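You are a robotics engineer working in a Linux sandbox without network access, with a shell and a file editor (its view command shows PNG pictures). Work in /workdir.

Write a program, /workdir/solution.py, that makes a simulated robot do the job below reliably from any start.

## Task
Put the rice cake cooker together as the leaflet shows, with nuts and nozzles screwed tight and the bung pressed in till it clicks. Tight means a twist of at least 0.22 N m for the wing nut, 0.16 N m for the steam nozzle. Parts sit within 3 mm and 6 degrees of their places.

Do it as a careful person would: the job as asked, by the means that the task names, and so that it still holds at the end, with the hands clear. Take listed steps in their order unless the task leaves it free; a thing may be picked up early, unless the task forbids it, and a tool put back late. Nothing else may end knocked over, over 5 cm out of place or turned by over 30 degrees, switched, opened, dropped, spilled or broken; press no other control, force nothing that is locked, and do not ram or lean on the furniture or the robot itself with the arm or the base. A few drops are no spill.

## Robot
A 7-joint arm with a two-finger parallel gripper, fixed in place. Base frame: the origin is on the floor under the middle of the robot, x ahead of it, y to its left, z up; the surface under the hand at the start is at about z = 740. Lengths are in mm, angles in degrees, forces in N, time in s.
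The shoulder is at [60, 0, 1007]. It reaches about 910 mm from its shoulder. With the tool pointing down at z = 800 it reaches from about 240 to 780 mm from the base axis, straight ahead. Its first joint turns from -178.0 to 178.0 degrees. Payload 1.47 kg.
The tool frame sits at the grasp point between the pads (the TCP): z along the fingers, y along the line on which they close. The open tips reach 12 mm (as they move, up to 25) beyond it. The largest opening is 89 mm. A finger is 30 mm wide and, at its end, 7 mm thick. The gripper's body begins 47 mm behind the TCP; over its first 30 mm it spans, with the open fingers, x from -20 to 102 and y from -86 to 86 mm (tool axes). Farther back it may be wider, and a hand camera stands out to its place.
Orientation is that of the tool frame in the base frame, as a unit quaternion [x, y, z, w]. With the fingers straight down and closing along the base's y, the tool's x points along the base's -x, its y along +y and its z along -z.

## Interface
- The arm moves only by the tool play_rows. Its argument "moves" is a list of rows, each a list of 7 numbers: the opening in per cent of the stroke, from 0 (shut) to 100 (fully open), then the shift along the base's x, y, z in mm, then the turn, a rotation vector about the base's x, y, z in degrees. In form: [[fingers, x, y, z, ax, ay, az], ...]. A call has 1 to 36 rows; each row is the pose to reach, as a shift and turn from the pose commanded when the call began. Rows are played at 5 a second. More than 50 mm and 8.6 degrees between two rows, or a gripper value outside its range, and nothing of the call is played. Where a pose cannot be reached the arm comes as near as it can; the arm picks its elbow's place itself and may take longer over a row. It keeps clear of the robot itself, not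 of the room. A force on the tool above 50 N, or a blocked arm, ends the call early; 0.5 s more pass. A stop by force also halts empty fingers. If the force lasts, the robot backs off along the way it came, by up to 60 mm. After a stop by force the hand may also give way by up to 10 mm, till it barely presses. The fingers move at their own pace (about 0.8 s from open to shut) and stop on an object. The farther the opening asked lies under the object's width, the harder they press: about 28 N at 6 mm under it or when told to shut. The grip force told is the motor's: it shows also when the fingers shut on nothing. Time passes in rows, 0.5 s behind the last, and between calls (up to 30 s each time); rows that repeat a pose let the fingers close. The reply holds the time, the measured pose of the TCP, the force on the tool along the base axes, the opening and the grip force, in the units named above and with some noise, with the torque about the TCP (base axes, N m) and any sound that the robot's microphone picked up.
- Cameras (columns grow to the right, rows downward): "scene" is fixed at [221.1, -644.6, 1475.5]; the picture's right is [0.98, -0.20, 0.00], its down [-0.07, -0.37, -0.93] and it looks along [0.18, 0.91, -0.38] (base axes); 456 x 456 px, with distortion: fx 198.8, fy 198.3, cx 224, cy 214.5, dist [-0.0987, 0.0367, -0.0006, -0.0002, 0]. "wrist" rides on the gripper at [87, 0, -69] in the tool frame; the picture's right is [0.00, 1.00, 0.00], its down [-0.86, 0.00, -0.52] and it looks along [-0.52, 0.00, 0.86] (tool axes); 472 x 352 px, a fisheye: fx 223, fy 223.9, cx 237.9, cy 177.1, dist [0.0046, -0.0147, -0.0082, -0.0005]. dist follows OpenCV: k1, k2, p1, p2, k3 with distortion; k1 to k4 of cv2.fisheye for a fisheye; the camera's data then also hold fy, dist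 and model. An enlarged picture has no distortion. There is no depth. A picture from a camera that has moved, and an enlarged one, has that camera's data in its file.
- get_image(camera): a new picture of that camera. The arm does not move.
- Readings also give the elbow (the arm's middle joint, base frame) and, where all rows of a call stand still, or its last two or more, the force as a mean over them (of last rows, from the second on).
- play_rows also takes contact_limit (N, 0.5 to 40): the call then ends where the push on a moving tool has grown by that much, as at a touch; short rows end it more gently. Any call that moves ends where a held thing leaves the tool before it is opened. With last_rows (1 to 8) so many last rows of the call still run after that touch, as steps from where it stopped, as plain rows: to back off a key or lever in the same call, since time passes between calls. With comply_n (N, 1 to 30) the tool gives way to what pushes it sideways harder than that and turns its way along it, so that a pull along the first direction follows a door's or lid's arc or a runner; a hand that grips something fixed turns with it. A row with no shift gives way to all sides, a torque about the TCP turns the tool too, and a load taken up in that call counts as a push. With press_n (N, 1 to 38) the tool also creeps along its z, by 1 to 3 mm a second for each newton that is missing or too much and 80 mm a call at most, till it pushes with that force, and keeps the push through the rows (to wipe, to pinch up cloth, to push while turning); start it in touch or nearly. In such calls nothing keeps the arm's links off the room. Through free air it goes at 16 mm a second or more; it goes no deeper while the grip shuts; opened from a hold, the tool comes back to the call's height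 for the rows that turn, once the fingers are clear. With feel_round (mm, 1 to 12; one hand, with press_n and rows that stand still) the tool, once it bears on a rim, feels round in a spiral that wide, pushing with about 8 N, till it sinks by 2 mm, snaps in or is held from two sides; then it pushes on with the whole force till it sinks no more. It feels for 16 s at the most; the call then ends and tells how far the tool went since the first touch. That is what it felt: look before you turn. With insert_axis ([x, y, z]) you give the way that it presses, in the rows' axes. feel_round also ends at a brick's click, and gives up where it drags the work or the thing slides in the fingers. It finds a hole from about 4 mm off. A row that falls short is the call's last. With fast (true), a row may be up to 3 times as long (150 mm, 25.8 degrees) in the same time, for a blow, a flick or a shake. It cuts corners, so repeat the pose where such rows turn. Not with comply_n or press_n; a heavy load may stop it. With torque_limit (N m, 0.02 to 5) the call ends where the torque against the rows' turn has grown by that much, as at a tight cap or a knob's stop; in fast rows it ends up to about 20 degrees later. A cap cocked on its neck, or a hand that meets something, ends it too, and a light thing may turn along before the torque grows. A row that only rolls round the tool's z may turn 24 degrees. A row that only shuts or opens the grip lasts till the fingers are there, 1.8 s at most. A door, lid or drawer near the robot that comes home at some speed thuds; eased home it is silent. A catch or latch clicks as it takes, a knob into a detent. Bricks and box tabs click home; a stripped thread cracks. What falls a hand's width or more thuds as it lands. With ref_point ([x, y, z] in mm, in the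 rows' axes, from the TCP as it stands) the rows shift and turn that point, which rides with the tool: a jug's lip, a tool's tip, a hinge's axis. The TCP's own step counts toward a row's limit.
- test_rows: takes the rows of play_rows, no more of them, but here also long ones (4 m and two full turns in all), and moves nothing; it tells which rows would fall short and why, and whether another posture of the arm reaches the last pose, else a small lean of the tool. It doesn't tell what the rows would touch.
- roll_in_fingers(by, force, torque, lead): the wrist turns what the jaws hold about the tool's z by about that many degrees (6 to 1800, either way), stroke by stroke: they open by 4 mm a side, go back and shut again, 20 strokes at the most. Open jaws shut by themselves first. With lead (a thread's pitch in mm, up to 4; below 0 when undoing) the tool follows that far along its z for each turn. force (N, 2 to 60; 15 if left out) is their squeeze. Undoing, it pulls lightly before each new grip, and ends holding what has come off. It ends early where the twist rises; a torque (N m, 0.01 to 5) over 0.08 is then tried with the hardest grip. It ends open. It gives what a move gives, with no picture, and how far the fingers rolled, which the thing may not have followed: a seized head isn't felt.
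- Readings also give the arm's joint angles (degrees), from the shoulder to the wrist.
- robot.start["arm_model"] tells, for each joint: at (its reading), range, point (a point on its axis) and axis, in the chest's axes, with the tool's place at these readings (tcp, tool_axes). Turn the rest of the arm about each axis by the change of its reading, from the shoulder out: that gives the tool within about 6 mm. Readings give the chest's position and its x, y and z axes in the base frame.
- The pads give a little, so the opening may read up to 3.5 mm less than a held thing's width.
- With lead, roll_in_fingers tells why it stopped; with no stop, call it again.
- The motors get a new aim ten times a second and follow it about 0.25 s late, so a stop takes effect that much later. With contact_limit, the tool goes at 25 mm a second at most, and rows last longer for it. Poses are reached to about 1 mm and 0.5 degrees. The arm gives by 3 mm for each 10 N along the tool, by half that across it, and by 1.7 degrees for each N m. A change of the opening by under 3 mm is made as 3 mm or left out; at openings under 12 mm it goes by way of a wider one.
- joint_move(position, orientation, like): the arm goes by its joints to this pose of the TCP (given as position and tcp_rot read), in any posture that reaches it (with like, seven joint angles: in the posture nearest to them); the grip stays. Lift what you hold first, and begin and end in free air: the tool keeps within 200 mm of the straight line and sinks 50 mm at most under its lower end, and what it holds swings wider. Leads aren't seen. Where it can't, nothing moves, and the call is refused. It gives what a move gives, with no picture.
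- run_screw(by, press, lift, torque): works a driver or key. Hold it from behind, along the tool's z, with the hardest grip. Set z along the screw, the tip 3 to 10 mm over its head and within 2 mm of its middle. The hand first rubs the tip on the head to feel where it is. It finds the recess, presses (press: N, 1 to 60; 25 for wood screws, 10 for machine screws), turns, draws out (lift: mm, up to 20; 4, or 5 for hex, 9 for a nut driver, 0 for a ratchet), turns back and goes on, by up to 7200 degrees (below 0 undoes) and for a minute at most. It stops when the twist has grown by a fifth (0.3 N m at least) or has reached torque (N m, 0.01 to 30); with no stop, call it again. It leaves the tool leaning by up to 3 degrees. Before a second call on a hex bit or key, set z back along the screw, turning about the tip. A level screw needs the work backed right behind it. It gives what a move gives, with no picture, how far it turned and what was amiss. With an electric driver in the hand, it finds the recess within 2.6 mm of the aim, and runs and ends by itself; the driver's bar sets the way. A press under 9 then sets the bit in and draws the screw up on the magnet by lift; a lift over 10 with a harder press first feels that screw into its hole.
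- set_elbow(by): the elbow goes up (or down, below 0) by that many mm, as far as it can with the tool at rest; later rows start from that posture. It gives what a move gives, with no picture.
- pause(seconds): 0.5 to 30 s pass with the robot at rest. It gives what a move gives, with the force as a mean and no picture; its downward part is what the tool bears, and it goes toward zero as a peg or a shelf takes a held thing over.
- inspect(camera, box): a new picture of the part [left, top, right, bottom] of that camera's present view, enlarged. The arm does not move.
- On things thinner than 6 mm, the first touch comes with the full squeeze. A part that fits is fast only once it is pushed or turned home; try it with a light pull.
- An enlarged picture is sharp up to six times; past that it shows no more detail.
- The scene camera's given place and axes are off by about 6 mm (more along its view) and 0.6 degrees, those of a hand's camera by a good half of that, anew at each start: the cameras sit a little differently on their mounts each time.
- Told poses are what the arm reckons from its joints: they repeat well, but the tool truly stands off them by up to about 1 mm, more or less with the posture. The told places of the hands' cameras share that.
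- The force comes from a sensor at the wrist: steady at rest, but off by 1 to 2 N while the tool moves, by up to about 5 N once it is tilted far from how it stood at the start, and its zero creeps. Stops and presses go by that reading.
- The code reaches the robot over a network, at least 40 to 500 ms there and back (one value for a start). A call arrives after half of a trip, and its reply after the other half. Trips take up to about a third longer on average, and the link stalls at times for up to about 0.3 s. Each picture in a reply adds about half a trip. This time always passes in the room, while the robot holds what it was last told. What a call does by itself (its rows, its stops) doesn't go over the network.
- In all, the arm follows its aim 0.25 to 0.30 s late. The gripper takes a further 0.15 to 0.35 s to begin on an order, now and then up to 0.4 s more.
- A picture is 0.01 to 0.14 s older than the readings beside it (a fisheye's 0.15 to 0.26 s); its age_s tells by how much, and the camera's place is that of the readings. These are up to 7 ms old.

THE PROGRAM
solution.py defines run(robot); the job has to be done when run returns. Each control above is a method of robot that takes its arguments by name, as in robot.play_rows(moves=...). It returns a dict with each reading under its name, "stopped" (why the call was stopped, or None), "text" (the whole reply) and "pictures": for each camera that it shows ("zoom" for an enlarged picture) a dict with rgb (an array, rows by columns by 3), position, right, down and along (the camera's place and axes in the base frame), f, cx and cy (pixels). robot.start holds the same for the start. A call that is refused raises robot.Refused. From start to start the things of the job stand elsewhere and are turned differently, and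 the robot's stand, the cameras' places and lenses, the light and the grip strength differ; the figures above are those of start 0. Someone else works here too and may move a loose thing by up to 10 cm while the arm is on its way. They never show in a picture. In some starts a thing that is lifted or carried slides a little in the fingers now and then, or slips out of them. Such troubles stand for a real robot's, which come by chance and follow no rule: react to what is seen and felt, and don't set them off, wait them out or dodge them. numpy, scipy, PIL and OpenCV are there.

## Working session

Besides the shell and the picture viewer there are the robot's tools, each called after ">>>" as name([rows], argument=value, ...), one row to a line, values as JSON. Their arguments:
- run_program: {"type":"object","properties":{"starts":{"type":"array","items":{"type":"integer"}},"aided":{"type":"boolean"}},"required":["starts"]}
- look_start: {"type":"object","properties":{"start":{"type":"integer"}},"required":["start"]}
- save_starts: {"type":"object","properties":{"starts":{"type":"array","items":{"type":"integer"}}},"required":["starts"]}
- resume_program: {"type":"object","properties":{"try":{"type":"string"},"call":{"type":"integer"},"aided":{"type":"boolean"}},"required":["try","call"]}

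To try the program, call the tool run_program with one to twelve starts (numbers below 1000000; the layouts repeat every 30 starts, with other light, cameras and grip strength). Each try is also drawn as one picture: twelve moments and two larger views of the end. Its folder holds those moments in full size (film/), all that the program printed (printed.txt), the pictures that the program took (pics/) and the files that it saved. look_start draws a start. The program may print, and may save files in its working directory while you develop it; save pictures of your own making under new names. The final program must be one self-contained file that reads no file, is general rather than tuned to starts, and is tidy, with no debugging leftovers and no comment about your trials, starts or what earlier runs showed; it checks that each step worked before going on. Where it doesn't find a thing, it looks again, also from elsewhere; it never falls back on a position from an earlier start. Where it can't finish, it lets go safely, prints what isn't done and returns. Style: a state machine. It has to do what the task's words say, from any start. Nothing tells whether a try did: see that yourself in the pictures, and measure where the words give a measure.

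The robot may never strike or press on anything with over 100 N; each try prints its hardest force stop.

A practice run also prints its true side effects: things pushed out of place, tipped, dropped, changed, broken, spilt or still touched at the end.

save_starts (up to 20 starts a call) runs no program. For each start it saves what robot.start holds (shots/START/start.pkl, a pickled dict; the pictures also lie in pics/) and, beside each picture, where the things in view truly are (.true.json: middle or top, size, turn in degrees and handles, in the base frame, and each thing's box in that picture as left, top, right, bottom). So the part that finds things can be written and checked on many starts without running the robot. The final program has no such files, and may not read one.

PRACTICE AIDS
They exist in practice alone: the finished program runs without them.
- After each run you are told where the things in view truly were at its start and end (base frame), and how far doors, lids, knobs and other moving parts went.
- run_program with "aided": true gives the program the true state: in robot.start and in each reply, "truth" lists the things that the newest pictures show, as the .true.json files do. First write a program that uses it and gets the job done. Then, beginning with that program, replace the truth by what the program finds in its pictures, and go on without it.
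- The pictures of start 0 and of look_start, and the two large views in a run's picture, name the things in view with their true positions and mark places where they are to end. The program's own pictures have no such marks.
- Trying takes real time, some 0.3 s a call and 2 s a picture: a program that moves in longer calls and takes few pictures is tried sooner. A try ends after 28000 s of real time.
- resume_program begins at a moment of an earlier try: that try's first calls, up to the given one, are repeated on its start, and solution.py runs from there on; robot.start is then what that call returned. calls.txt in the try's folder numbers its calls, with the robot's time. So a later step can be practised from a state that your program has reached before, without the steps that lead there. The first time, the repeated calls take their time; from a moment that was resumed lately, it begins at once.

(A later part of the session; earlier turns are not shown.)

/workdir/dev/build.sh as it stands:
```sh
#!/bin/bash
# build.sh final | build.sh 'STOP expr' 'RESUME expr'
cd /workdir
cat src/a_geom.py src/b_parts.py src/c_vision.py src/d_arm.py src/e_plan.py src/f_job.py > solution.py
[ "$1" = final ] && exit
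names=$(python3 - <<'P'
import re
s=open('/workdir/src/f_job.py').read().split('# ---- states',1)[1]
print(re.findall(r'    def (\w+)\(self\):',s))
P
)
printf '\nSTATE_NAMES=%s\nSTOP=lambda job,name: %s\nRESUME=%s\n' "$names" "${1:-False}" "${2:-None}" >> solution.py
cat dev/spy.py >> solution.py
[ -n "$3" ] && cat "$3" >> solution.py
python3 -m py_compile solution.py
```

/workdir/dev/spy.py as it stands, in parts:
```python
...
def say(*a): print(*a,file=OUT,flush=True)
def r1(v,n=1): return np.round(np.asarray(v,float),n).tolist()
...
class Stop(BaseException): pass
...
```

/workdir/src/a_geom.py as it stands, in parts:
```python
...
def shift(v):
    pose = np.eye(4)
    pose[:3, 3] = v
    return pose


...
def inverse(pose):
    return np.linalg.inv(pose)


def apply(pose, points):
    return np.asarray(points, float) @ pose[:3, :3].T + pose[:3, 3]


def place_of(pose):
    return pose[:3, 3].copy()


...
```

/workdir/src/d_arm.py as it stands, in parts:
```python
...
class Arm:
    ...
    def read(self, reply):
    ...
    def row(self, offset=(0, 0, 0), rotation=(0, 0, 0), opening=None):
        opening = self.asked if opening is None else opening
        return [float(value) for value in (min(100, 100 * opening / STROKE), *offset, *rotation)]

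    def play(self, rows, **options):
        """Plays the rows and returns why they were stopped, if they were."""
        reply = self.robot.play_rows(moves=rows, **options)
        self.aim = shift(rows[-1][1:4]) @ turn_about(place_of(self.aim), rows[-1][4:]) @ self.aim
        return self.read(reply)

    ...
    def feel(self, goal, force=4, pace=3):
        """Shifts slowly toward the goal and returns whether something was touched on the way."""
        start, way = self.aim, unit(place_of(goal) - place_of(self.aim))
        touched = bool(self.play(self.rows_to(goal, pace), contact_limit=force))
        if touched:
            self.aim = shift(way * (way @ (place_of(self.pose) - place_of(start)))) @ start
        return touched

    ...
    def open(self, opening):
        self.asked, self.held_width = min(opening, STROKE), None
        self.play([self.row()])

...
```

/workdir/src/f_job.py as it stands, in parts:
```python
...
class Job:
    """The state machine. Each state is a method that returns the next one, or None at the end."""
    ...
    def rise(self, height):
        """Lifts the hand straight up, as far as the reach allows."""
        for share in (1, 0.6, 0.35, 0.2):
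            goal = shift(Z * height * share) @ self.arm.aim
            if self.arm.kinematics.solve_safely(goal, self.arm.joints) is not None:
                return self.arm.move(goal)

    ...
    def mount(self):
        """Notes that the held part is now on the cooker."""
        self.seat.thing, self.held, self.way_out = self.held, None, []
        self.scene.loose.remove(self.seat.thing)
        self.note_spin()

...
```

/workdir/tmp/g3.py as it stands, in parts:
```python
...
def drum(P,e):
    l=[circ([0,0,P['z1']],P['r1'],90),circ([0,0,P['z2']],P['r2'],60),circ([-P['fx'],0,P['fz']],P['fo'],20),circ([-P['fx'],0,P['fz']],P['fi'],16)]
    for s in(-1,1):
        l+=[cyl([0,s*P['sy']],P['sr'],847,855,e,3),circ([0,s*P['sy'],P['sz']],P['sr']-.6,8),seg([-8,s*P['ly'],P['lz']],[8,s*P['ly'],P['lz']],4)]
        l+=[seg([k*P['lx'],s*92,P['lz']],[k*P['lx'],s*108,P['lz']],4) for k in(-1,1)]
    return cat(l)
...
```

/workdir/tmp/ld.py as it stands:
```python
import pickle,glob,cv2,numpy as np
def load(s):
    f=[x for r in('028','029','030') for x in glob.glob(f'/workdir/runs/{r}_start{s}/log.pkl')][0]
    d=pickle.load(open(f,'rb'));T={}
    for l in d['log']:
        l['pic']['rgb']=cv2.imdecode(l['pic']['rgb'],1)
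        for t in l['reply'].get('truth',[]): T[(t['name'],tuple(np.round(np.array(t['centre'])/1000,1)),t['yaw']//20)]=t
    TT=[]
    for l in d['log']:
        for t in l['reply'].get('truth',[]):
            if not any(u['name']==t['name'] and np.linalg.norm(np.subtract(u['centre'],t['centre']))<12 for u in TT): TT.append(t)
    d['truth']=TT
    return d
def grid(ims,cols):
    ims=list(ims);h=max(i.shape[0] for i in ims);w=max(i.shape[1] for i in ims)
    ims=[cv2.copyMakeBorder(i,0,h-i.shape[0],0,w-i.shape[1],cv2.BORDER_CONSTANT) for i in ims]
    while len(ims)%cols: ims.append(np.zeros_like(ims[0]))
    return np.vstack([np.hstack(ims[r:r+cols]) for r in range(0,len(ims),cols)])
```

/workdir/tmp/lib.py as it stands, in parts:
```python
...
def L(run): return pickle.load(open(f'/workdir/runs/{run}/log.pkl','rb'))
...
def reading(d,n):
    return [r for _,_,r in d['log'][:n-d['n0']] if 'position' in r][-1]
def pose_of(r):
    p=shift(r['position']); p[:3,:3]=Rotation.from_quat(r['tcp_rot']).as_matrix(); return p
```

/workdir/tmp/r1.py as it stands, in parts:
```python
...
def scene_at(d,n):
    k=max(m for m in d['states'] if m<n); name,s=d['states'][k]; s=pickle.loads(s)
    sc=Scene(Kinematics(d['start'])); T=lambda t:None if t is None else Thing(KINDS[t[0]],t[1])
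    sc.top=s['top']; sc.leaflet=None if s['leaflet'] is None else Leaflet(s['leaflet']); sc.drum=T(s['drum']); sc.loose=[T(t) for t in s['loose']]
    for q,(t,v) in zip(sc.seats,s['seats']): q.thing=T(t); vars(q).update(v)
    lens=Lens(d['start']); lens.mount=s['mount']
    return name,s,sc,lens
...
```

```bash
cd /workdir; cat dev/spy.py; cat tmp/lib.py tmp/r1.py tmp/pv.py tmp/lg.sh; ls runs | tail -15
```

```text
# ================= dev harness
import pickle, time, traceback, os, builtins
LOG=[]; OUT=open('log.txt','w')
def say(*a): print(*a,file=OUT,flush=True)
def r1(v,n=1): return np.round(np.asarray(v,float),n).tolist()
NAMES={'cooker drum':DRUM,'splash plate':PLATE,'sealing ring':RING,'cooker lid':LID,'bamboo tube':TUBE,'wing nut':NUT,'steam nozzle':NOZZLE,'filler bung':BUNG}
KINDS={k.name:k for k in NAMES.values()}
CALLS=[0]; CAP=1700
class Spy:
    def __init__(s,robot): s.r=robot; s.start=robot.start; s.Refused=robot.Refused; s.n=0; s.truth=[]; s.t=0
    def __getattr__(s,name):
        def call(**kw):
            s.n+=1; CALLS[0]+=1
            if CALLS[0]>CAP: raise Stop()
            try: r=getattr(s.r,name)(**kw)
            except s.r.Refused as e:
                say(f'  #{s.n} {name} REFUSED {e} {kw if name=="joint_move" else ""}'); s.n-=1; raise
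            k={a:b for a,b in r.items() if a!='pictures'}
            k['pictures']={c:{**p,'rgb':cv2.imencode('.png',p['rgb'])[1]} for c,p in r.get('pictures',{}).items()}
            LOG.append((name,kw,k))
            if r.get('truth'): s.truth=r['truth']
            if 'position' in r and (name!='pause'):
                s.t=r['time']; o={a:b for a,b in kw.items() if a not in('moves','position','orientation','like')}
                extra={a:b for a,b in r.items() if not a.startswith('stopped') and a not in('text','time','position','tcp_rot','gripper_width','grip_force','contact_force','mean force','moment','joint angles','truth','pictures','elbow','chest position','chest axes','stopped','arm_model',"joints allow a turn about the tool's z of")}
                say(f"  #{s.n} t{r['time']} {name[:4]} {len(kw.get('moves',[])) or ''} {r1(kw['moves'][-1]) if 'moves' in kw else ''} {o or ''} p{r['position']} w{r['gripper_width']} F{r.get('mean force') or r['contact_force']} M{r['moment'][2]} q{[round(x) for x in r['joint angles']]} {(r['stopped'] or '').split(';')[0]} {extra or ''}")
            return r
        return call
def terr(t):
    c=t.middle if t.kind is not DRUM else apply(t.pose,[-3.2,0,60])
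    U=[u for u in SPY.truth if NAMES.get(u['name']) is t.kind]
    if not U: return 'no truth'
    u=min(U,key=lambda u:np.linalg.norm(c-u['centre']))
    return f"err{r1(c-u['centre'])} yaw{round(wrap(t.yaw-u['yaw']+(90 if t.kind is NUT else 0),t.kind.period),1) if t.kind.period else ''} tilt {t.tilt:.0f}/{u['tilt']}"
_fit=fit_edges; QUIET=[]; _fh=fit_held
def fit_held(picture,thing):
    QUIET.append(1); r=_fh(picture,thing); QUIET.pop(); g=picture.tool@shift(Z*18); m=inverse(g)@r[1].pose@inverse(thing.pose)@g
    say(f"    HELD #{SPY.n} {thing.kind.name} share {r[0]:.2f} slid {r1(m[:3,3])} {r1(rotation_between(np.eye(4),m))} before {terr(thing)} after {terr(r[1])}")
    return r
def fit_edges(pictures,things,others,spreads,*a,**k):
    if QUIET: return _fit(pictures,things,others,spreads,*a,**k)
    before=things[0].pose; m=things[0].middle; b=terr(things[0]); r=_fit(pictures,things,others,spreads,*a,**k)
    say(f"    FIT #{SPY.n} {things[0].kind.name}x{len(things)} {len(pictures)}pic spr{spreads[2]} share {r[0]:.2f} hits {r[1]} moved {r1(things[0].middle-m)} {r1(rotation_between(before,things[0].pose))} before {b} after {terr(things[0])}"+(f' mount {r1(pictures[0].lens.mount,2)}' if k.get('calibrate') else ''))
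    return r
_rec=recognise; _fs=fit_seated; _fl=find_loose
def recognise(pictures,guess,reach,others):
    QUIET.append(1); r=_rec(pictures,guess,reach,others); QUIET.pop()
    say(f"    REC #{SPY.n} {guess.kind.name} {r[0]:.2f} moved {r1(r[1].middle-guess.middle)} {wrap(r[1].yaw-guess.yaw):.0f} {terr(r[1])}")
    return r
def fit_seated(pictures,thing,others):
    QUIET.append(1); r=_fs(pictures,thing,others); QUIET.pop()
    say(f"    SEATED #{SPY.n} {thing.kind.name} {r[0]:.2f} off {r1(r[1].middle-thing.middle)} tilt {r[1].tilt:.1f} nominal {terr(thing)}")
    return r
def find_loose(*a):
    r=_fl(*a)
    say(f"    LOOSE #{SPY.n}",*[f"{t.kind.name[-4:]}{r1(t.middle[:2],0)}t{t.tilt:.0f}" for t in r[0]],'| doubt',*[f"{t.kind.name[-4:]}{r1(t.middle[:2],0)}" for t in r[1]])
    return r
def dump(job):
    sc=job.scene; T=lambda t:None if t is None else (t.kind.name,t.pose)
    p=job.plan; every=sc.things()
    return dict(aim=job.arm.aim,mount=job.arm.lens.mount,asked=job.arm.asked,held_width=job.arm.held_width,top=sc.top,leaflet=None if sc.leaflet is None else sc.leaflet.pose,
        drum=T(sc.drum),loose=[T(t) for t in sc.loose],seats=[(T(s.thing),{a:b for a,b in vars(s).items() if a not in('kind','thing','place')}) for s in sc.seats],
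        seat=None if job.seat is None else sc.seats.index(job.seat),held=job.held is not None,
        plan=None if p is None or p.thing not in every else (every.index(p.thing),{**vars(p.grasp),'kind':p.grasp.kind.name},p.spin,p.goal,p.rest),
        way_out=job.way_out,simple={a:b for a,b in vars(job).items() if isinstance(b,(int,float,bool))})
def restore(job,d):
    sc=job.scene; T=lambda t:None if t is None else Thing(KINDS[t[0]],t[1])
    job.arm.lens.mount=d['mount']; job.arm.asked=d['asked']; job.arm.held_width=d['held_width']; sc.top=d['top']; sc.leaflet=None if d['leaflet'] is None else Leaflet(d['leaflet'])
    sc.drum=T(d['drum']); sc.loose=[T(t) for t in d['loose']]
    for s,(t,v) in zip(sc.seats,d['seats']): s.thing=T(t); vars(s).update(v)
    job.seat=None if d['seat'] is None else sc.seats[d['seat']]
    if d['plan']:
        i,g,spin,goal,rest=d['plan']; G=Grasp.__new__(Grasp); vars(G).update(g); G.kind=KINDS[g['kind']]
        job.plan=Plan(sc.things()[i],G,spin,goal,rest)
    job.held=job.plan.thing if d['held'] else None
    vars(job).update(d['simple']); job.way_out=d.get('way_out',[])
STATES={}
class Stop(BaseException): pass
def watch(name):
    f=getattr(Job,name)
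    @functools.wraps(f)
    def g(self):
        if DEPTH: return f(self)
        STATES[SPY.n]=(name,pickle.dumps(dump(self)))
        p=self.plan
        say(f"== #{SPY.n} t{SPY.t} {name} seat {self.seat and self.seat.kind.name} "+(f"{p.thing.kind.name} tilt {p.thing.tilt:.0f} at {r1(p.thing.middle,0)} r{flat(p.thing.middle-SHOULDER):.0f} lean {angle_between((p.thing.pose@p.grasp.on_part)[:3,2],-Z):.0f} "+('seat' if p.goal is None else f'to {r1(p.rest[:3,3],0)}') if name=='pick' else ''))
        if STOP(self,name): raise Stop()
        DEPTH.append(1)
        try: return f(self)
        except Trouble as e: say('!! TROUBLE',name,e); raise
        finally: DEPTH.pop()
    setattr(Job,name,g)
DEPTH=[]
_fo=Job.foot_height
def _foot(self):
    h=_fo(self); say(f'    FOOT #{SPY.n} {self.seat.kind.name} {h:.1f}'); return h
Job.foot_height=_foot
for _n in STATE_NAMES: watch(_n)
def run(robot):
    global SPY
    SPY=Spy(robot); first=robot.start; state='survey'
    try:
        if RESUME:
            old=pickle.load(open(f'/workdir/runs/{RESUME[0]}/log.pkl','rb')); first=old['start']; SPY.start=first
            job=Job(SPY); state,d=old['states'][RESUME[1]]; d0=pickle.loads(d); restore(job,d0); SPY.n=RESUME[1]
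            job.arm.aim=d0['aim']; job.arm.read(robot.start if 'position' in robot.start else [r for _,_,r in old['log'][:RESUME[1]-old['n0']] if 'position' in r][-1])
            state=RESUME[2] if len(RESUME)>2 else state
        else: job=Job(SPY)
        job.run(getattr(job,state))
    except Stop: pass
    except Exception: say(traceback.format_exc()); print(traceback.format_exc()[-600:])
    pickle.dump(dict(log=LOG,states=STATES,start=first,n0=RESUME[1] if RESUME else 0),open('log.pkl','wb'))
import sys,pickle,cv2,numpy as np
sys.path.insert(0,'/workdir/tmp')
from ld import grid
exec(''.join(open(f'/workdir/src/{n}.py').read() for n in 'a_geom b_parts c_vision d_arm e_plan f_job'.split()))
def L(run): return pickle.load(open(f'/workdir/runs/{run}/log.pkl','rb'))
def shot(d,n):
    p=dict(list(d['log'][n-1-d['n0']][2]['pictures'].values())[-1]); p['rgb']=cv2.imdecode(p['rgb'],1); return p
def reading(d,n):
    return [r for _,_,r in d['log'][:n-d['n0']] if 'position' in r][-1]
def pose_of(r):
    p=shift(r['position']); p[:3,:3]=Rotation.from_quat(r['tcp_rot']).as_matrix(); return p
exec(open('/workdir/tmp/lib.py').read())
import re,time
NAMES={'cooker drum':DRUM,'splash plate':PLATE,'sealing ring':RING,'cooker lid':LID,'bamboo tube':TUBE,'wing nut':NUT,'steam nozzle':NOZZLE,'filler bung':BUNG}
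KINDS={k.name:k for k in NAMES.values()}
def scene_at(d,n):
    k=max(m for m in d['states'] if m<n); name,s=d['states'][k]; s=pickle.loads(s)
    sc=Scene(Kinematics(d['start'])); T=lambda t:None if t is None else Thing(KINDS[t[0]],t[1])
    sc.top=s['top']; sc.leaflet=None if s['leaflet'] is None else Leaflet(s['leaflet']); sc.drum=T(s['drum']); sc.loose=[T(t) for t in s['loose']]
    for q,(t,v) in zip(sc.seats,s['seats']): q.thing=T(t); vars(q).update(v)
    lens=Lens(d['start']); lens.mount=s['mount']
    return name,s,sc,lens
def pic(d,n,lens): return Picture(shot(d,n),lens,reading(d,n)['gripper_width'])
def terr(t,truth):
    c=t.middle; U=[u for u in truth if NAMES.get(u['name']) is t.kind]
    if not U: return 'no truth'
    u=min(U,key=lambda u:np.linalg.norm(c-u['centre']))
    roll=np.degrees(np.arcsin(t.pose[2,1]))
    return f"err{np.round(c-u['centre'],1)} yaw {wrap(t.yaw-u['yaw']+(90 if t.kind is NUT else 0),t.kind.period or 360):.0f} tilt {t.tilt:.0f}/{u['tilt']} roll {roll:.0f}/{u['foot_top_z']}"
def overlay(p,things,size=300,col=(0,255,0)):
    im=p.rgb[...,::-1].copy()
    for t in things:
        try: e,_=visible_edges(p,[t],[])
        except Exception: continue
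        for u in p.project(e[:,:3]): cv2.circle(im,tuple(np.int32(np.round(u))),1,col,-1)
    return cv2.resize(im,(size,size),interpolation=cv2.INTER_AREA)
if __name__=='__main__':
  ims=[]
  for run in sys.argv[1:]:
    d=L(run)
    for n,(nm,kw,r) in enumerate(d['log'],1+d['n0']):
        if nm!='inspect' or run=='033_start3' and n>440: continue
        name,s,sc,lens=scene_at(d,n)
        if name!='pick': continue
        t=sc.things()[s['plan'][0]]
        if t.kind.radius>60: continue
        p=pic(d,n,lens); t0=time.time()
        share,seen=recognise([p],t,16,sc.backdrop([t]))
        print(run[4:],n,t.kind.name[-4:],'%.2f'%share,terr(seen,r['truth']),'%.1fs'%(time.time()-t0))
        if share<0.75: ims.append(overlay(p,[seen]))
  if ims: cv2.imwrite('/workdir/tmp/a.png',grid(ims[:15],5))
import sys,pickle,cv2,numpy as np
sys.path.insert(0,'/workdir/tmp')
from ld import grid
# pv.py cols size run:n,n,n run:n ...
cols,size=int(sys.argv[1]),int(sys.argv[2]);ims=[]
for a in sys.argv[3:]:
    run,ns=a.split(':');d=pickle.load(open(f'/workdir/runs/{run}/log.pkl','rb'))
    for n in map(int,ns.split(',')):
        r=d['log'][n-1-d['n0']][2]
        p=list(r['pictures'].values())[-1]
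        im=cv2.imdecode(p['rgb'],1)[...,::-1]
        im=cv2.resize(im,(size,int(size*im.shape[0]/im.shape[1])),interpolation=cv2.INTER_AREA)
        cv2.putText(im,f'{run} #{n}',(3,14),0,0.45,(0,255,255),1);ims.append(im)
cv2.imwrite('/workdir/tmp/a.png',grid(ims,cols))
#!/bin/bash
# lg.sh run from to : compact log
awk -v a=$2 -v b=$3 '{ if (match($0,/#[0-9]+/)) n=substr($0,RSTART+1,RLENGTH-1)+0; if (n>=a && n<=b) print }' /workdir/runs/$1/log.txt | sed -E 's/ q\[[^]]*\]//; s/stopped in row ([0-9]+): the force on the tool changed by as much as was asked/TOUCH r\1/; s/\.0([],])/\1/g; s/-0([],])/0\1/g; s/, /,/g; s/.contact_limit.: /cl/; s/ +/ /g' | cut -c1-${4:-230}
036_start9
037_start0
038_start9
039_start30
039_start31
039_start32
039_start33
039_start34
039_start35
039_start36
039_start37
039_start38
039_start39
039_start40
039_start41
```

```bash
cd /workdir; tmp/lg.sh 039_start40 60 110 170
```

```text
 REC #61 sealing ring 0.88 moved [0.2,0.4,0] 0 err[1,0.3,0] yaw tilt 0/0
 #62 t125.8 play 1 [33.8,0.2,0.4,0,0,0,0] p[519.7,59,780.4] w30.1 F[0.2,-0.1,-0.1] M-0.01 
 #63 t127.7 play 5 [33.8,0,0,-14.2,0,0,0] {cl3} p[520,59.4,766.3] w30.1 F[0.3,-0.2,-0.3] M0.0 
 #64 t129.6 play 2 [0,0,0,0,0,0,0] p[519.7,59.4,766.8] w15.0 F[-0.24,-0.15,0.07] M-0.03 
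 #65 t130.9 play 2 [0,0,0,32,0,0,0] p[519.4,59.1,798.2] w15.0 F[0,-0.1,-0.5] M-0.01 
== #65 t130.9 carry seat sealing ring 
 #66 t135.7 play 19 [0,-15.2,327.3,132,0,0,31.4] p[505.1,386.3,930.8] w15.0 F[0.1,-0.3,-0.3] M0.0 
 FIT #68 drumx2 1pic spr0 share 0.50 hits 152 moved [-0.3,0.4,0] [0,0,-0.2] before err[-0.2,0.2,0] yaw-0.2 tilt 0/0 after err[-0.5,0.5,0] yaw-0.4 tilt 0/0
== #68 t135.7 insert seat sealing ring 
 HELD #70 sealing ring share 0.79 slid [0.1,-0.8,1.1] [-0.1,0,0.2] before err[-0.1,0.7,0.8] yaw tilt 0/0 after err[-0.5,1.5,-0.4] yaw tilt 0/0
 #71 t140.9 play 2 [0,0,-0.4,-35.9,0.1,0.1,0] p[504.7,386.3,894.4] w15.0 F[-0.2,0.1,-0.5] M0.0 
 #72 t144.4 play 16 [0,0,0,-30,0,0,0] {cl3} p[505.1,386.7,876.4] w15.0 F[0.1,0.2,0.6] M0.0 TOUCH r13 
 FOOT #72 sealing ring 8.7
 #73 t145.7 play 1 [0,0,0,18,0,0,0] p[504.9,386.3,894.2] w15.0 F[-0.1,0,-1] M-0.01 
== #73 t145.7 insert seat sealing ring 
 HELD #75 sealing ring share 0.74 slid [-0.2,0.3,1] [0.3,0.2,-0.1] before err[-0.5,1.4,-0.8] yaw tilt 0/0 after err[-0.5,0.9,-1.3] yaw tilt 0/0
 #76 t148.9 play 1 [0,-0.1,0.5,1,-0.4,-0.1,-0.1] p[504.9,386.2,894.8] w15.0 F[-0.1,0.1,-0.8] M-0.01 
 #77 t152.3 play 16 [0,0,0,-30,0,0,0] {cl3} p[504.7,386.7,876.2] w15.0 F[-0.4,0.1,0.6] M-0.01 TOUCH r13 
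 FOOT #77 sealing ring 8.0
 #78 t153.4 play 1 [0,0,0,19.2,0,0,0] p[504.5,386.9,894.1] w15.0 F[-0.6,0.1,-0.4] M0.0 
== #78 t153.4 insert seat sealing ring 
 HELD #80 sealing ring share 0.79 slid [-0.1,0.1,0.4] [0,-0.1,0.1] before err[-0.9,1.1,-0.4] yaw tilt 0/0 after err[-0.8,1.1,-0.8] yaw tilt 0/0
 #81 t156.5 play 1 [0,2,0.1,0.4,0.1,0,0.1] p[506.8,386.5,895.6] w15.0 F[0,0,-0.7] M-0.01 
 #82 t160.1 play 16 [0,0,0,-30,0,0,0] {cl3} p[507,386.9,876.1] w15.0 F[-0.3,0.1,0.4] M0.0 TOUCH r13 
 FOOT #82 sealing ring 7.4
 #83 t161.1 play 1 [0,0,0,19.7,0,0,0] p[506.3,386.5,895.3] w15.0 F[-0.4,0,-0.5] M0.0 
== #83 t161.1 insert seat sealing ring 
 HELD #85 sealing ring share 0.76 slid [-0.1,0.1,-0.7] [-0.1,0.1,0.3] before err[-0.5,0.2,-1.1] yaw tilt 0/0 after err[-0.1,0.4,-0.6] yaw tilt 0/0
 #86 t164.2 play 1 [0,-1.4,2,-0.7,0,0.1,0.3] p[505.2,388.5,895.2] w15.0 F[0.1,-0.2,-0.3] M0.0 
 #87 t167.8 play 16 [0,0,0,-30,0,0,0] {cl3} p[504.6,389.3,874.1] w15.0 F[0,1.5,-0.4] M0.01 TOUCH r14 
 FOOT #87 sealing ring 5.9
== #87 t167.8 release seat sealing ring 
 #88 t169.5 play 1 [33.8,0,0,0,0,0,0] p[505.6,389.7,874.8] w30.4 F[-1.17,1.74,0.47] M0.0 
 #89 t171.0 play 3 [33.8,0,0,60,0,0,0] p[505.7,388.2,934.6] w30.4 F[-0.5,-0.2,0.2] M0.0 
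== #89 t171.0 check seat sealing ring 
 #90 t172.4 play 1 [22.5,0,0,0,0,0,0] p[505.6,388.5,933.7] w19.6 F[-0.3,-0.11,0.11] M0.0 
 #91 t174.6 join p[436,468.3,972.4] w19.6 F[-0.3,-0.1,0] M-0.01 
 #94 t179.8 join p[477.3,431.7,972.6] w19.6 F[-0.4,0.2,0.1] M0.0 
 FIT #96 drumx3 2pic spr0 share 0.46 hits 251 moved [1.4,-0.7,0] [0,0,0] before err[-0.5,1.5,0] yaw-0.4 tilt 0/0 after err[0.8,0.8,0] yaw-0.4 tilt 0/0
 SEATED #96 sealing ring 0.88 off [-0.6,2.3,2.4] tilt 1.3 nominal err[0.6,-2.5,-2] yaw tilt 0/2
== #96 t179.8 reseat seat sealing ring 
 #97 t183.5 play 1 [33.8,0,0,0,0,0,0] p[477.3,431.7,972.8] w30.4 F[-0.34,0.11,0.06] M0.0 
 #98 t185.9 join p[506,390.3,934.8] w30.4 F[0,-0.2,0.2] M0.0 
 #99 t187.0 play 1 [33.8,-0.1,-0.6,-25,0,0,0] p[506.4,390.1,910.3] w30.4 F[0,0,0.6] M-0.01 
 #100 t190.2 play 12 [33.8,-0.1,-0.9,-35,0,0,0] {cl3} p[505.8,389.1,883.6] w30.4 F[-0.7,0.1,0.7] M0.0 TOUCH r11 
!! TROUBLE reseat the fingers met something on the way down
== #100 t190.2 recover seat sealing ring 
 #101 t191.7 play 1 [43.2,0,0,0,0,0,0] p[505.8,389,883.6] w38.5 F[-0.58,0.1,0.16] M0.0 
 #102 t193.0 play 2 [43.2,0.1,0.5,19.9,0,0,0] p[506,389.7,904.2] w38.5 F[0,0,-0.2] M-0.01 
== #102 t193.0 survey seat sealing ring 
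 #103 t194.9 play 1 [100,0,0,0,0,0,0] p[506,389.9,903.9] w88.9 F[-0.01,0.03,-0.17] M-0.01 
 #104 t197.1 join p[356.6,296.7,1126.7] w88.9 F[-0.2,0.1,0] M-0.01 
 #107 t200.8 join p[168.5,405.3,1125.9] w88.9 F[-0.2,0.2,-0.2] M-0.01 
 #110 t204.4 join p[-49.1,405.4,1125.7] w88.9 F[-0.1,0,-0.2] M0.0 
```

```bash
cd /workdir; python3 tmp/pv.py 3 420 039_start40:68,70,85; python3 - <<'P'
__name__='x'
exec(open('/workdir/tmp/r1.py').read())
d=L('039_start40')
name,s,sc,lens=scene_at(d,72)
t=pose_of(reading(d,72))
print(apply(inverse(sc.drum.pose),place_of(t)))
P
```

```text
[ -4.30044807  78.09390555 136.4       ]
```

View /workdir/tmp/a.png

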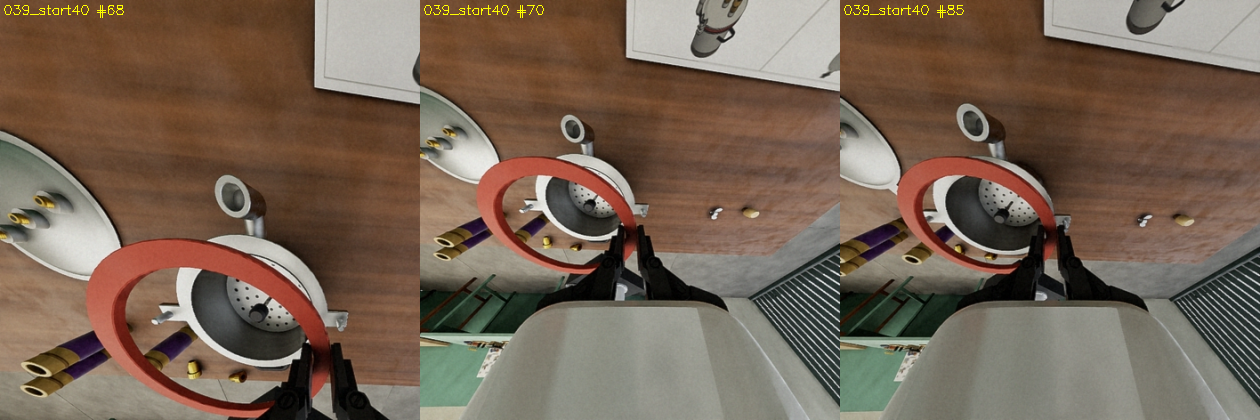

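```bash
cd /workdir; tmp/lg.sh 039_start39 545 566 210; for r in 31 32 33 34 35 36 37 38 41; do grep -h "heard" runs/039_start$r/log.txt | grep press_n | sed -E 's/ q\[[^]]*\]//' | cut -c1-220; done
```

```text
 #545 t1207.0 play 2 [0,0,0,32,0,0,0] p[621.8,173.9,811.6] w25.9 F[-0.1,-0.5,0.3] M-0.01 
== #545 t1207.0 carry seat bung 
 #546 t1211.0 play 16 [0,-238.9,207.3,112,0,0,116] p[383.6,381.3,923.6] w25.9 F[-0.6,-0.7,0.9] M0.01 
 #547 t1211.9 set_ {'by': 200} p[383.6,381.3,923.7] w25.9 F[-0.4,-0.6,0.7] M0.0 {'out of reach,approached as far as the arm can': 'row 1'}
 FIT #549 drumx9 1pic spr0 share 0.69 hits 257 moved [-0.5,-0.4,0] [0,0,0] before err[-0.9,-0.3,0] yaw0.2 tilt 0/0 after err[-1.5,-0.7,0] yaw0.2 tilt 0/0
== #549 t1211.9 insert seat bung 
 #550 t1214.5 play 2 [0,-0.6,-0.5,-37,0,0,0] p[383.3,381,886.8] w25.9 F[-0.4,-0.6,0.9] M0.0 
 #551 t1216.8 play 8 [0,0,0,-14,0,0,0] {cl3} p[383.8,381.3,878.1] w25.9 F[-0.2,-0.5,1.9] M0.0 TOUCH r8 
 FOOT #551 bung 10.4
== #551 t1216.8 press seat bung 
 #552 t1219.1 play 8 [0,0,0,0,0,0,0] {'press_n': 8,'comply_n': 2} p[383.6,381.1,876.6] w25.9 F[-0.74,-1.06,6.48] M0.01 
 #553 t1221.3 play 8 [0,0,0,0,0,0,0] {'press_n': 14,'comply_n': 2} p[383.7,381.2,873.4] w25.9 F[-2.02,-2.45,11.95] M0.0 
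 #554 t1223.6 play 8 [0,0,0,0,0,0,0] {'press_n': 18,'comply_n': 2} p[383.5,381.1,872.9] w25.9 F[-2.09,-2.56,16.99] M0.0 
 #555 t1225.9 play 8 [0,0,0,0,0,0,0] {'press_n': 21,'comply_n': 2} p[383.3,381,872.3] w25.9 F[-1.72,-2.14,20.29] M0.0 
 #556 t1228.1 play 8 [0,0,0,0,0,0,0] {'press_n': 24,'comply_n': 2} p[383.2,381.2,869.4] w25.9 F[-1.57,-1.95,22.29] M0.01 
 #557 t1230.4 play 8 [0,0,0,0,0,0,0] {'press_n': 27,'comply_n': 2} p[383.5,381.4,864.6] w25.9 F[-1.63,-1.89,24.39] M0.0 
 #558 t1232.6 play 8 [0,0,0,0,0,0,0] {'press_n': 30,'comply_n': 2} p[383.9,381,864.3] w25.9 F[-1.58,-2.46,29.34] M0.06 
 #559 t1234.9 play 8 [0,0,0,0,0,0,0] {'press_n': 2} p[380.6,377.3,865.5] w25.9 F[2.12,2.49,6.06] M-0.01 
 #560 t1236.2 play 1 [45,0,0,0,0,0,0] p[379.4,375.8,863.5] w40.5 F[0.13,0.24,1.01] M-0.01 
 #561 t1238.2 play 3 [45,0,0,60,0,0,0] p[379.2,375.9,923.1] w40.5 F[-0.5,-0.7,0.7] M-0.01 
!! TROUBLE press the bung did not click
== #561 t1238.2 recover seat bung 
 #562 t1239.5 play 1 [54.6,0,0,0,0,0,0] p[379.2,375.9,923.1] w48.3 F[-0.45,-0.75,0.65] M-0.01 
 #563 t1240.8 play 3 [54.6,0,0,70,0,0,0] p[378.7,376,992.8] w48.3 F[-0.6,-0.8,0.3] M-0.01 
== #563 t1240.8 survey seat bung 
 #564 t1242.3 play 1 [100,0,0,0,0,0,0] p[378.6,376.2,992.9] w88.3 F[-0.54,-0.74,0.49] M0.0 
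 #565 t1245.5 join p[356.6,297.2,1125.4] w88.3 F[-0.6,-0.9,0.2] M0.01 
  #606 t1364.8 play 8 [0.0, 0.0, 0.0, 0.0, 0.0, 0.0, 0.0] {'press_n': 24, 'comply_n': 2} p[519.1, 159.8, 870.4] w25.7 F[-0.83, -0.89, 21.75] M0.0  {'heard': 'snap'}
  #712 t1408.5 play 8 [0.0, 0.0, 0.0, 0.0, 0.0, 0.0, 0.0] {'press_n': 21, 'comply_n': 2} p[271.9, 584.2, 867.1] w25.6 F[0.16, -2.45, 18.95] M0.02  {'heard': 'snap'}
  #610 t1317.3 play 8 [0.0, 0.0, 0.0, 0.0, 0.0, 0.0, 0.0] {'press_n': 18, 'comply_n': 2} p[390.5, 477.3, 867.4] w25.6 F[-1.78, -3.03, 15.92] M-0.02  {'heard': 'snap'}
  #593 t1252.0 play 8 [0.0, 0.0, 0.0, 0.0, 0.0, 0.0, 0.0] {'press_n': 18, 'comply_n': 2} p[579.0, 105.0, 867.4] w26.0 F[-2.08, 0.24, 15.47] M-0.03  {'heard': 'snap'}
  #550 t1297.3 play 8 [0.0, 0.0, 0.0, 0.0, 0.0, 0.0, 0.0] {'press_n': 24, 'comply_n': 2} p[262.2, 498.9, 864.7] w26.0 F[-1.69, -0.77, 20.75] M-0.07  {'heard': 'snap'}
  #552 t1293.7 play 8 [0.0, 0.0, 0.0, 0.0, 0.0, 0.0, 0.0] {'press_n': 18, 'comply_n': 2} p[490.6, 546.6, 867.2] w26.0 F[-0.69, -2.81, 15.35] M0.01  {'heard': 'snap'}
  #556 t1218.8 play 8 [0.0, 0.0, 0.0, 0.0, 0.0, 0.0, 0.0] {'press_n': 24, 'comply_n': 2} p[430.1, -278.0, 864.6] w25.7 F[-0.94, 1.29, 21.27] M-0.05  {'heard': 'snap'}
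  #592 t1331.9 play 8 [0.0, 0.0, 0.0, 0.0, 0.0, 0.0, 0.0] {'press_n': 18, 'comply_n': 2} p[386.1, 512.3, 867.1] w26.0 F[-0.96, -2.02, 15.42] M0.02  {'heard': 'snap'}
  #675 t1455.2 play 8 [0.0, 0.0, 0.0, 0.0, 0.0, 0.0, 0.0] {'press_n': 27, 'comply_n': 2} p[373.9, 393.8, 864.4] w25.7 F[-1.31, 0.19, 24.59] M0.06  {'heard': 'snap'}
```

```bash
cd /workdir; cat tmp/ed.py; sed -n '548,553p' runs/039_start39/calls.txt | cut -c1-150
cat > dev/x3.py <<'P'

def show(job,tag):
    job.arm.robot.get_image(camera='scene')
    for u in SPY.truth:
        if u['name'] in('cooker drum','filler bung'): say('   TRUTH',tag,u['name'],u['centre'],'tilt',u['tilt'],'yaw',u['yaw'])
def _press(self):
    arm=self.arm
    show(self,'touch')
    for force in (8,12):
        arm.play([arm.row()]*8,press_n=force,comply_n=2)
    show(self,'started')
    arm.play([arm.row()]*8,press_n=2)
    self.mount()
    arm.open(self.plan.grasp.opening); self.rise(30)
    arm.open(0)
    show(self,'released')
    arm.feel(shift(Z*-25)@arm.aim,force=3)
    show(self,'top')
    for force in (14,18,22,26,30,34,38):
        arm.play([arm.row()]*8,press_n=force)
        heard=arm.reply.get('heard')
        show(self,force)
        if heard: break
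    arm.play([arm.row()]*8,press_n=2)
    show(self,'eased')
    self.rise(40)
    show(self,'end')
    raise Stop()
Job.press=_press
P
dev/build.sh "job.troubles>=4" "('039_start39',551)" dev/x3.py
```

```text
def sub(f,a,b,n=1):
    f='/workdir/src/'+f+'.py'; s=open(f).read(); assert s.count(a)>=1,(f,a); open(f,'w').write(s.replace(a,b) if n==0 else s.replace(a,b,n))
def between(f,a,b,new):
    f='/workdir/src/'+f+'.py'; s=open(f).read(); i=s.index(a); j=s.index(b,i) if b else len(s); open(f,'w').write(s[:i]+new+s[j:])
548 1213.1 s pause
549 1213.2 s inspect
550 1214.5 s play_rows
551 1216.8 s play_rows
552 1219.1 s play_rows
553 1221.3 s play_rows
```

>>> resume_program(try="039_start39", call=551, aided=true)

```text
start 39: the program ran to its end; ended at 1252 s after 30 calls; force stops 0; side effects: none; picture: runs/040_start39/film.png
truly, at the start (base frame, mm): cooker drum middle [310.0, 464.0, 800.0], turned 137.0 degrees; splash plate middle [566.0, 395.0, 786.0], turned -43.0 degrees; sealing ring middle [455.0, 228.0, 744.0], turned -150.0 degrees; cooker lid middle [173.0, 779.0, 755.0], turned -148.0 degrees; bamboo tube middle [-68.0, 685.0, 795.0], turned 36.0 degrees; bamboo tube middle [26.0, 611.0, 795.0], turned -99.0 degrees; bamboo tube middle [180.0, 567.0, 795.0], turned -138.0 degrees; wing nut middle [26.0, 528.0, 748.0], turned -9.0 degrees; wing nut middle [120.0, 601.0, 748.0], turned 13.0 degrees; steam nozzle middle [53.0, 456.0, 751.0], turned 167.0 degrees; steam nozzle middle [193.0, 351.0, 751.0], turned 80.0 degrees; steam nozzle middle [122.0, 406.0, 751.0], turned 91.0 degrees; filler bung middle [622.0, 173.0, 755.0], turned -96.0 degrees
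truly, at the end (base frame, mm): cooker drum middle [309.0, 459.0, 800.0], turned 135.0 degrees; cooker lid middle [306.0, 461.0, 863.0], turned 135.0 degrees; bamboo tube middle [-68.0, 685.0, 795.0], turned 36.0 degrees; bamboo tube middle [26.0, 611.0, 795.0], turned -99.0 degrees; bamboo tube middle [180.0, 567.0, 795.0], turned -138.0 degrees; wing nut middle [377.0, 532.0, 863.0], turned -144.0 degrees; wing nut middle [236.0, 390.0, 863.0], turned -160.0 degrees; steam nozzle middle [342.0, 426.0, 891.0], turned -45.0 degrees; steam nozzle middle [271.0, 496.0, 891.0], turned -22.0 degrees; steam nozzle middle [306.0, 461.0, 891.0], turned -22.0 degrees; filler bung middle [385.0, 381.0, 848.0], turned 20.0 degrees; cooker leaflet middle [792.0, 484.0, 873.0], turned -49.0 degrees
```

```bash
cd /workdir; tmp/lg.sh 040_start39 545 600 170; grep TRUTH runs/040_start39/log.txt | head -0
```

```text
 #553 t1219.4 play 8 [0,0,0,0,0,0,0] {'press_n': 8,'comply_n': 2} p[383.7,381.2,876.5] w25.9 F[-0.86,-1.23,6.76] M0.0 
 #554 t1221.6 play 8 [0,0,0,0,0,0,0] {'press_n': 12,'comply_n': 2} p[383.9,381.3,873.5] w25.9 F[-1.89,-2.43,10.16] M0.0 
 TRUTH started cooker drum [310,461,800] tilt 0 yaw 133.0
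 TRUTH started filler bung [384,381,849] tilt 1 yaw 20.0
 #556 t1224.1 play 8 [0,0,0,0,0,0,0] {'press_n': 2} p[383.8,381.2,873.5] w25.9 F[0.96,0.94,3.22] M-0.01 
 #557 t1225.4 play 1 [45,0,0,0,0,0,0] p[382.5,379.9,872.7] w39.7 F[0.11,0.04,1.05] M0.0 
 #558 t1226.4 play 2 [45,0,0,30,0,0,0] p[382.5,380.3,903.5] w39.7 F[-0.4,-0.6,0.3] M0.0 
 #559 t1227.9 play 1 [0,0,0,0,0,0,0] p[382.5,380.3,903.3] w0.0 F[-0.45,-0.65,0.45] M-0.01 
 TRUTH released cooker drum [310,461,800] tilt 0 yaw 133.0
 TRUTH released filler bung [384,381,849] tilt 0 yaw 20.0
 #561 t1230.2 play 9 [0,0,0,-25,0,0,0] {cl3} p[382.7,380.7,888] w0.0 F[-0.9,-1,1.5] M0.0 TOUCH r8 
 TRUTH top cooker drum [310,461,800] tilt 0 yaw 133.0
 TRUTH top filler bung [384,381,849] tilt 0 yaw 20.0
 #563 t1232.7 play 8 [0,0,0,0,0,0,0] {'press_n': 14} p[384.2,382.3,887.7] w0.0 F[-1.22,-1.81,12.09] M-0.01 
 TRUTH 14 cooker drum [310,461,800] tilt 0 yaw 133.0
 TRUTH 14 filler bung [385,382,848] tilt 5 yaw 20.0
 #565 t1235.2 play 8 [0,0,0,0,0,0,0] {'press_n': 18} p[384.4,382.5,887.6] w0.0 F[-1.89,-2.58,17.42] M0.01 
 TRUTH 18 cooker drum [310,461,800] tilt 0 yaw 133.0
 TRUTH 18 filler bung [385,382,848] tilt 6 yaw 20.0
 #567 t1237.6 play 8 [0,0,0,0,0,0,0] {'press_n': 22} p[384.6,382.7,887.4] w0.0 F[-3.36,-4.37,21.7] M0.01 
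 TRUTH 22 cooker drum [310,461,800] tilt 0 yaw 133.0
 TRUTH 22 filler bung [385,382,848] tilt 6 yaw 20.0
 #569 t1240.1 play 8 [0,0,0,0,0,0,0] {'press_n': 26} p[384.9,383,887] w0.0 F[-3.93,-5.24,25.46] M0.04 
 TRUTH 26 cooker drum [310,461,800] tilt 0 yaw 133.0
 TRUTH 26 filler bung [386,382,848] tilt 6 yaw 20.0
 #571 t1242.5 play 8 [0,0,0,0,0,0,0] {'press_n': 30} p[386,382.9,886.4] w0.0 F[-3.58,-6.51,29.26] M0.05 
 TRUTH 30 cooker drum [310,460,800] tilt 1 yaw 134.0
 TRUTH 30 filler bung [387,382,847] tilt 7 yaw 20.0
 #573 t1245.0 play 8 [0,0,0,0,0,0,0] {'press_n': 34} p[387.7,382.4,885.5] w0.0 F[-2.43,-8.1,33.07] M0.11 
 TRUTH 34 cooker drum [311,459,801] tilt 2 yaw 134.0
 TRUTH 34 filler bung [389,381,846] tilt 7 yaw 20.0
 #575 t1247.5 play 8 [0,0,0,0,0,0,0] {'press_n': 38} p[389.1,381.7,884.4] w0.0 F[-1.89,-10.7,36.95] M0.07 
 TRUTH 38 cooker drum [311,458,803] tilt 3 yaw 135.0
 TRUTH 38 filler bung [390,381,845] tilt 6 yaw 19.0
 #577 t1250.0 play 8 [0,0,0,0,0,0,0] {'press_n': 2} p[382.8,380.3,886.9] w0.0 F[-0.21,-1.11,8.8] M-0.01 
 TRUTH eased cooker drum [309,459,800] tilt 0 yaw 135.0
 TRUTH eased filler bung [385,382,848] tilt 4 yaw 20.0
 #579 t1251.2 play 2 [0,0,0,40,0,0,0] p[382.4,380.2,925.8] w0.0 F[-0.7,-0.9,0.5] M-0.01 
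 #580 t1252.1 play 1 [0,1.4,1,2.2,0.5,-0.3,0] p[383.6,381.5,928] w0.0 F[-0.9,-0.8,1] M-0.01 
 TRUTH end cooker drum [309,459,800] tilt 0 yaw 135.0
 TRUTH end filler bung [385,381,848] tilt 5 yaw 20.0
```

```bash
cd /workdir; cat > dev/x3.py <<'P'

def show(job,tag):
    job.arm.robot.get_image(camera='scene')
    say('   TRUTH',tag,*[f"{u['name'][-4:]} {u['centre']} tilt {u['tilt']} yaw {u['yaw']}" for u in SPY.truth if u['name'] in('cooker drum','filler bung')])
def _press(self):
    arm=self.arm
    for force in (8,12):
        arm.play([arm.row()]*8,press_n=force,comply_n=2)
    arm.play([arm.row()]*8,press_n=2)
    self.mount()
    arm.open(self.plan.grasp.opening); self.rise(30)
    arm.open(0)
    arm.feel(shift(Z*-25)@arm.aim,force=3)
    show(self,'top')
    home=place_of(arm.pose)
    for k in range(16):
        off=(home-place_of(arm.pose))*(1,1,0)
        r=arm.robot.play_rows(moves=[arm.row(off*0.8-Z*0.9)]*3); arm.read(r)
        heard=arm.reply.get('heard')
        show(self,k)
        if heard or arm.force[2]>36: break
    arm.play([arm.row()]*8,press_n=2)
    show(self,'eased')
    self.rise(40)
    show(self,'end')
    raise Stop()
Job.press=_press
P
dev/build.sh "job.troubles>=4" "('039_start39',551)" dev/x3.py
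```

```text
(no output)
```

>>> resume_program(try="039_start39", call=551, aided=true)

```text
start 39: the program ran to its end; ended at 1258 s after 44 calls; force stops 0; side effects: none; picture: runs/041_start39/film.png
truly, at the start (base frame, mm): cooker drum middle [310.0, 464.0, 800.0], turned 137.0 degrees; splash plate middle [566.0, 395.0, 786.0], turned -43.0 degrees; sealing ring middle [455.0, 228.0, 744.0], turned -150.0 degrees; cooker lid middle [173.0, 779.0, 755.0], turned -148.0 degrees; bamboo tube middle [-68.0, 685.0, 795.0], turned 36.0 degrees; bamboo tube middle [26.0, 611.0, 795.0], turned -99.0 degrees; bamboo tube middle [180.0, 567.0, 795.0], turned -138.0 degrees; wing nut middle [26.0, 528.0, 748.0], turned -9.0 degrees; wing nut middle [120.0, 601.0, 748.0], turned 13.0 degrees; steam nozzle middle [53.0, 456.0, 751.0], turned 167.0 degrees; steam nozzle middle [193.0, 351.0, 751.0], turned 80.0 degrees; steam nozzle middle [122.0, 406.0, 751.0], turned 91.0 degrees; filler bung middle [622.0, 173.0, 755.0], turned -96.0 degrees
truly, at the end (base frame, mm): cooker drum middle [310.0, 461.0, 800.0], turned 133.0 degrees; cooker lid middle [307.0, 463.0, 863.0], turned 133.0 degrees; bamboo tube middle [-68.0, 685.0, 795.0], turned 36.0 degrees; bamboo tube middle [26.0, 611.0, 795.0], turned -99.0 degrees; bamboo tube middle [180.0, 567.0, 795.0], turned -138.0 degrees; wing nut middle [381.0, 531.0, 863.0], turned -146.0 degrees; wing nut middle [235.0, 395.0, 863.0], turned -162.0 degrees; steam nozzle middle [342.0, 426.0, 891.0], turned -47.0 degrees; steam nozzle middle [273.0, 499.0, 891.0], turned -23.0 degrees; steam nozzle middle [307.0, 463.0, 891.0], turned -24.0 degrees; filler bung middle [383.0,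 380.0, 848.0], turned 20.0 degrees; cooker leaflet middle [792.0, 484.0, 873.0], turned -49.0 degrees
```

```bash
cd /workdir; tmp/lg.sh 041_start39 555 600 170
```

```text
 #555 t1225.0 play 1 [45,0,0,0,0,0,0] p[382.7,380,873.1] w39.7 F[0.18,0.05,1.29] M0.01 
 #556 t1226.1 play 2 [45,0,0,30,0,0,0] p[382.5,380.2,903] w39.7 F[-0.4,-0.7,0.5] M0.0 
 #557 t1227.6 play 1 [0,0,0,0,0,0,0] p[382.6,380.2,902.9] w0.0 F[-0.5,-0.61,0.49] M0.0 
 #558 t1229.7 play 9 [0,0,0,-25,0,0,0] {cl3} p[382.9,380.6,888] w0.0 F[-0.7,-0.9,1.7] M0.0 TOUCH r8 
 TRUTH top drum [310,461,800] tilt 0 yaw 133.0 bung [384,381,849] tilt 0 yaw 20.0
 #560 t1231.2 play 3 [0,0,0,-0.9,0,0,0] p[382.9,380.8,888] w0.0 F[-0.94,-0.84,2.91] M0.0 
 TRUTH 0 drum [310,461,800] tilt 0 yaw 133.0 bung [384,381,849] tilt 1 yaw 20.0
 #562 t1232.6 play 3 [0,0,-0.2,-0.9,0,0,0] p[382.8,380.6,887.9] w0.0 F[-0.29,-0.11,4.42] M0.0 
 TRUTH 1 drum [310,461,800] tilt 0 yaw 133.0 bung [384,381,849] tilt 0 yaw 20.0
 #564 t1234.1 play 3 [0,0.1,0,-0.9,0,0,0] p[382.8,380.6,887.9] w0.0 F[-0.76,-0.72,6.05] M0.0 
 TRUTH 2 drum [310,461,800] tilt 0 yaw 133.0 bung [384,381,849] tilt 0 yaw 20.0
 #566 t1235.5 play 3 [0,0.1,0,-0.9,0,0,0] p[383.1,381,887.9] w0.0 F[-1.93,-2.05,8.19] M0.01 
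 TRUTH 3 drum [310,461,800] tilt 0 yaw 133.0 bung [384,381,849] tilt 1 yaw 20.0
 #568 t1237.0 play 3 [0,-0.2,-0.3,-0.9,0,0,0] p[383.1,381,887.9] w0.0 F[-1.36,-1.47,8.01] M0.0 
 TRUTH 4 drum [310,461,800] tilt 0 yaw 133.0 bung [384,381,849] tilt 1 yaw 20.0
 #570 t1238.5 play 3 [0,-0.2,-0.3,-0.9,0,0,0] p[382.9,380.7,887.8] w0.0 F[-0.87,-0.97,8.94] M0.0 
 TRUTH 5 drum [310,461,800] tilt 0 yaw 133.0 bung [384,381,849] tilt 1 yaw 20.0
 #572 t1239.9 play 3 [0,0,-0.1,-0.9,0,0,0] p[383.1,380.9,887.7] w0.0 F[-2.11,-2.32,11.2] M-0.01 
 TRUTH 6 drum [310,461,800] tilt 0 yaw 133.0 bung [384,381,848] tilt 1 yaw 20.0
 #574 t1241.5 play 3 [0,-0.2,-0.2,-0.9,0,0,0] p[383,380.9,887.6] w0.0 F[-1.66,-1.88,12.4] M0.0 
 TRUTH 7 drum [310,461,800] tilt 0 yaw 133.0 bung [384,381,848] tilt 1 yaw 20.0
 #576 t1243.0 play 3 [0,-0.1,-0.2,-0.9,0,0,0] p[383.1,380.9,887.5] w0.0 F[-2.03,-2.24,13.96] M0.0 
 TRUTH 8 drum [310,461,800] tilt 0 yaw 133.0 bung [384,381,848] tilt 1 yaw 20.0
 #578 t1244.5 play 3 [0,-0.2,-0.2,-0.9,0,0,0] p[383.1,380.4,887.2] w0.0 F[-1.62,-1.74,15.05] M0.0 
 TRUTH 9 drum [310,461,800] tilt 0 yaw 133.0 bung [384,381,848] tilt 0 yaw 20.0
 #580 t1245.9 play 3 [0,-0.2,0.2,-0.9,0,0,0] p[383.3,380.7,887.1] w0.0 F[-2.21,-2.35,15.65] M-0.01 
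 TRUTH 10 drum [310,461,800] tilt 0 yaw 133.0 bung [384,381,848] tilt 1 yaw 20.0
 #582 t1247.4 play 3 [0,-0.3,-0.1,-0.9,0,0,0] p[383.2,380.6,887] w0.0 F[-1.88,-2.01,16.91] M-0.01 
 TRUTH 11 drum [310,461,800] tilt 0 yaw 133.0 bung [384,381,848] tilt 0 yaw 20.0
 #584 t1248.8 play 3 [0,-0.2,0,-0.9,0,0,0] p[383.2,380.6,886.8] w0.0 F[-2.16,-2.22,18.47] M0.0 
 TRUTH 12 drum [310,461,800] tilt 0 yaw 133.0 bung [384,381,848] tilt 1 yaw 20.0
 #586 t1250.3 play 3 [0,-0.2,0,-0.9,0,0,0] p[383.2,381,886.9] w0.0 F[-2.43,-2.61,20] M0.0 
 TRUTH 13 drum [310,461,800] tilt 0 yaw 133.0 bung [385,381,848] tilt 1 yaw 20.0
 #588 t1251.8 play 3 [0,-0.2,-0.3,-0.9,0,0,0] p[383.2,381,886.9] w0.0 F[-2.35,-2.6,20.04] M0.01 
 TRUTH 14 drum [310,461,800] tilt 0 yaw 133.0 bung [385,381,848] tilt 1 yaw 20.0
 #590 t1253.4 play 3 [0,-0.2,-0.3,-0.9,0,0,0] p[383.1,380.9,886.7] w0.0 F[-2.19,-2.26,21.44] M0.0 
 TRUTH 15 drum [310,461,800] tilt 0 yaw 133.0 bung [385,381,847] tilt 0 yaw 20.0
 #592 t1255.9 play 8 [0,0,0,0,0,0,0] {'press_n': 2} p[380.3,378.2,887.1] w0.0 F[-0.25,-0.18,4.76] M0.0 
 TRUTH eased drum [310,461,800] tilt 0 yaw 133.0 bung [383,380,848] tilt 6 yaw 20.0
 #594 t1257.3 play 2 [0,0,0,40,0,0,0] p[380.2,378.1,926.8] w0.0 F[-0.6,-0.6,0.7] M0.0 
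 TRUTH end drum [310,461,800] tilt 0 yaw 133.0 bung [383,380,848] tilt 6 yaw 20.0
```

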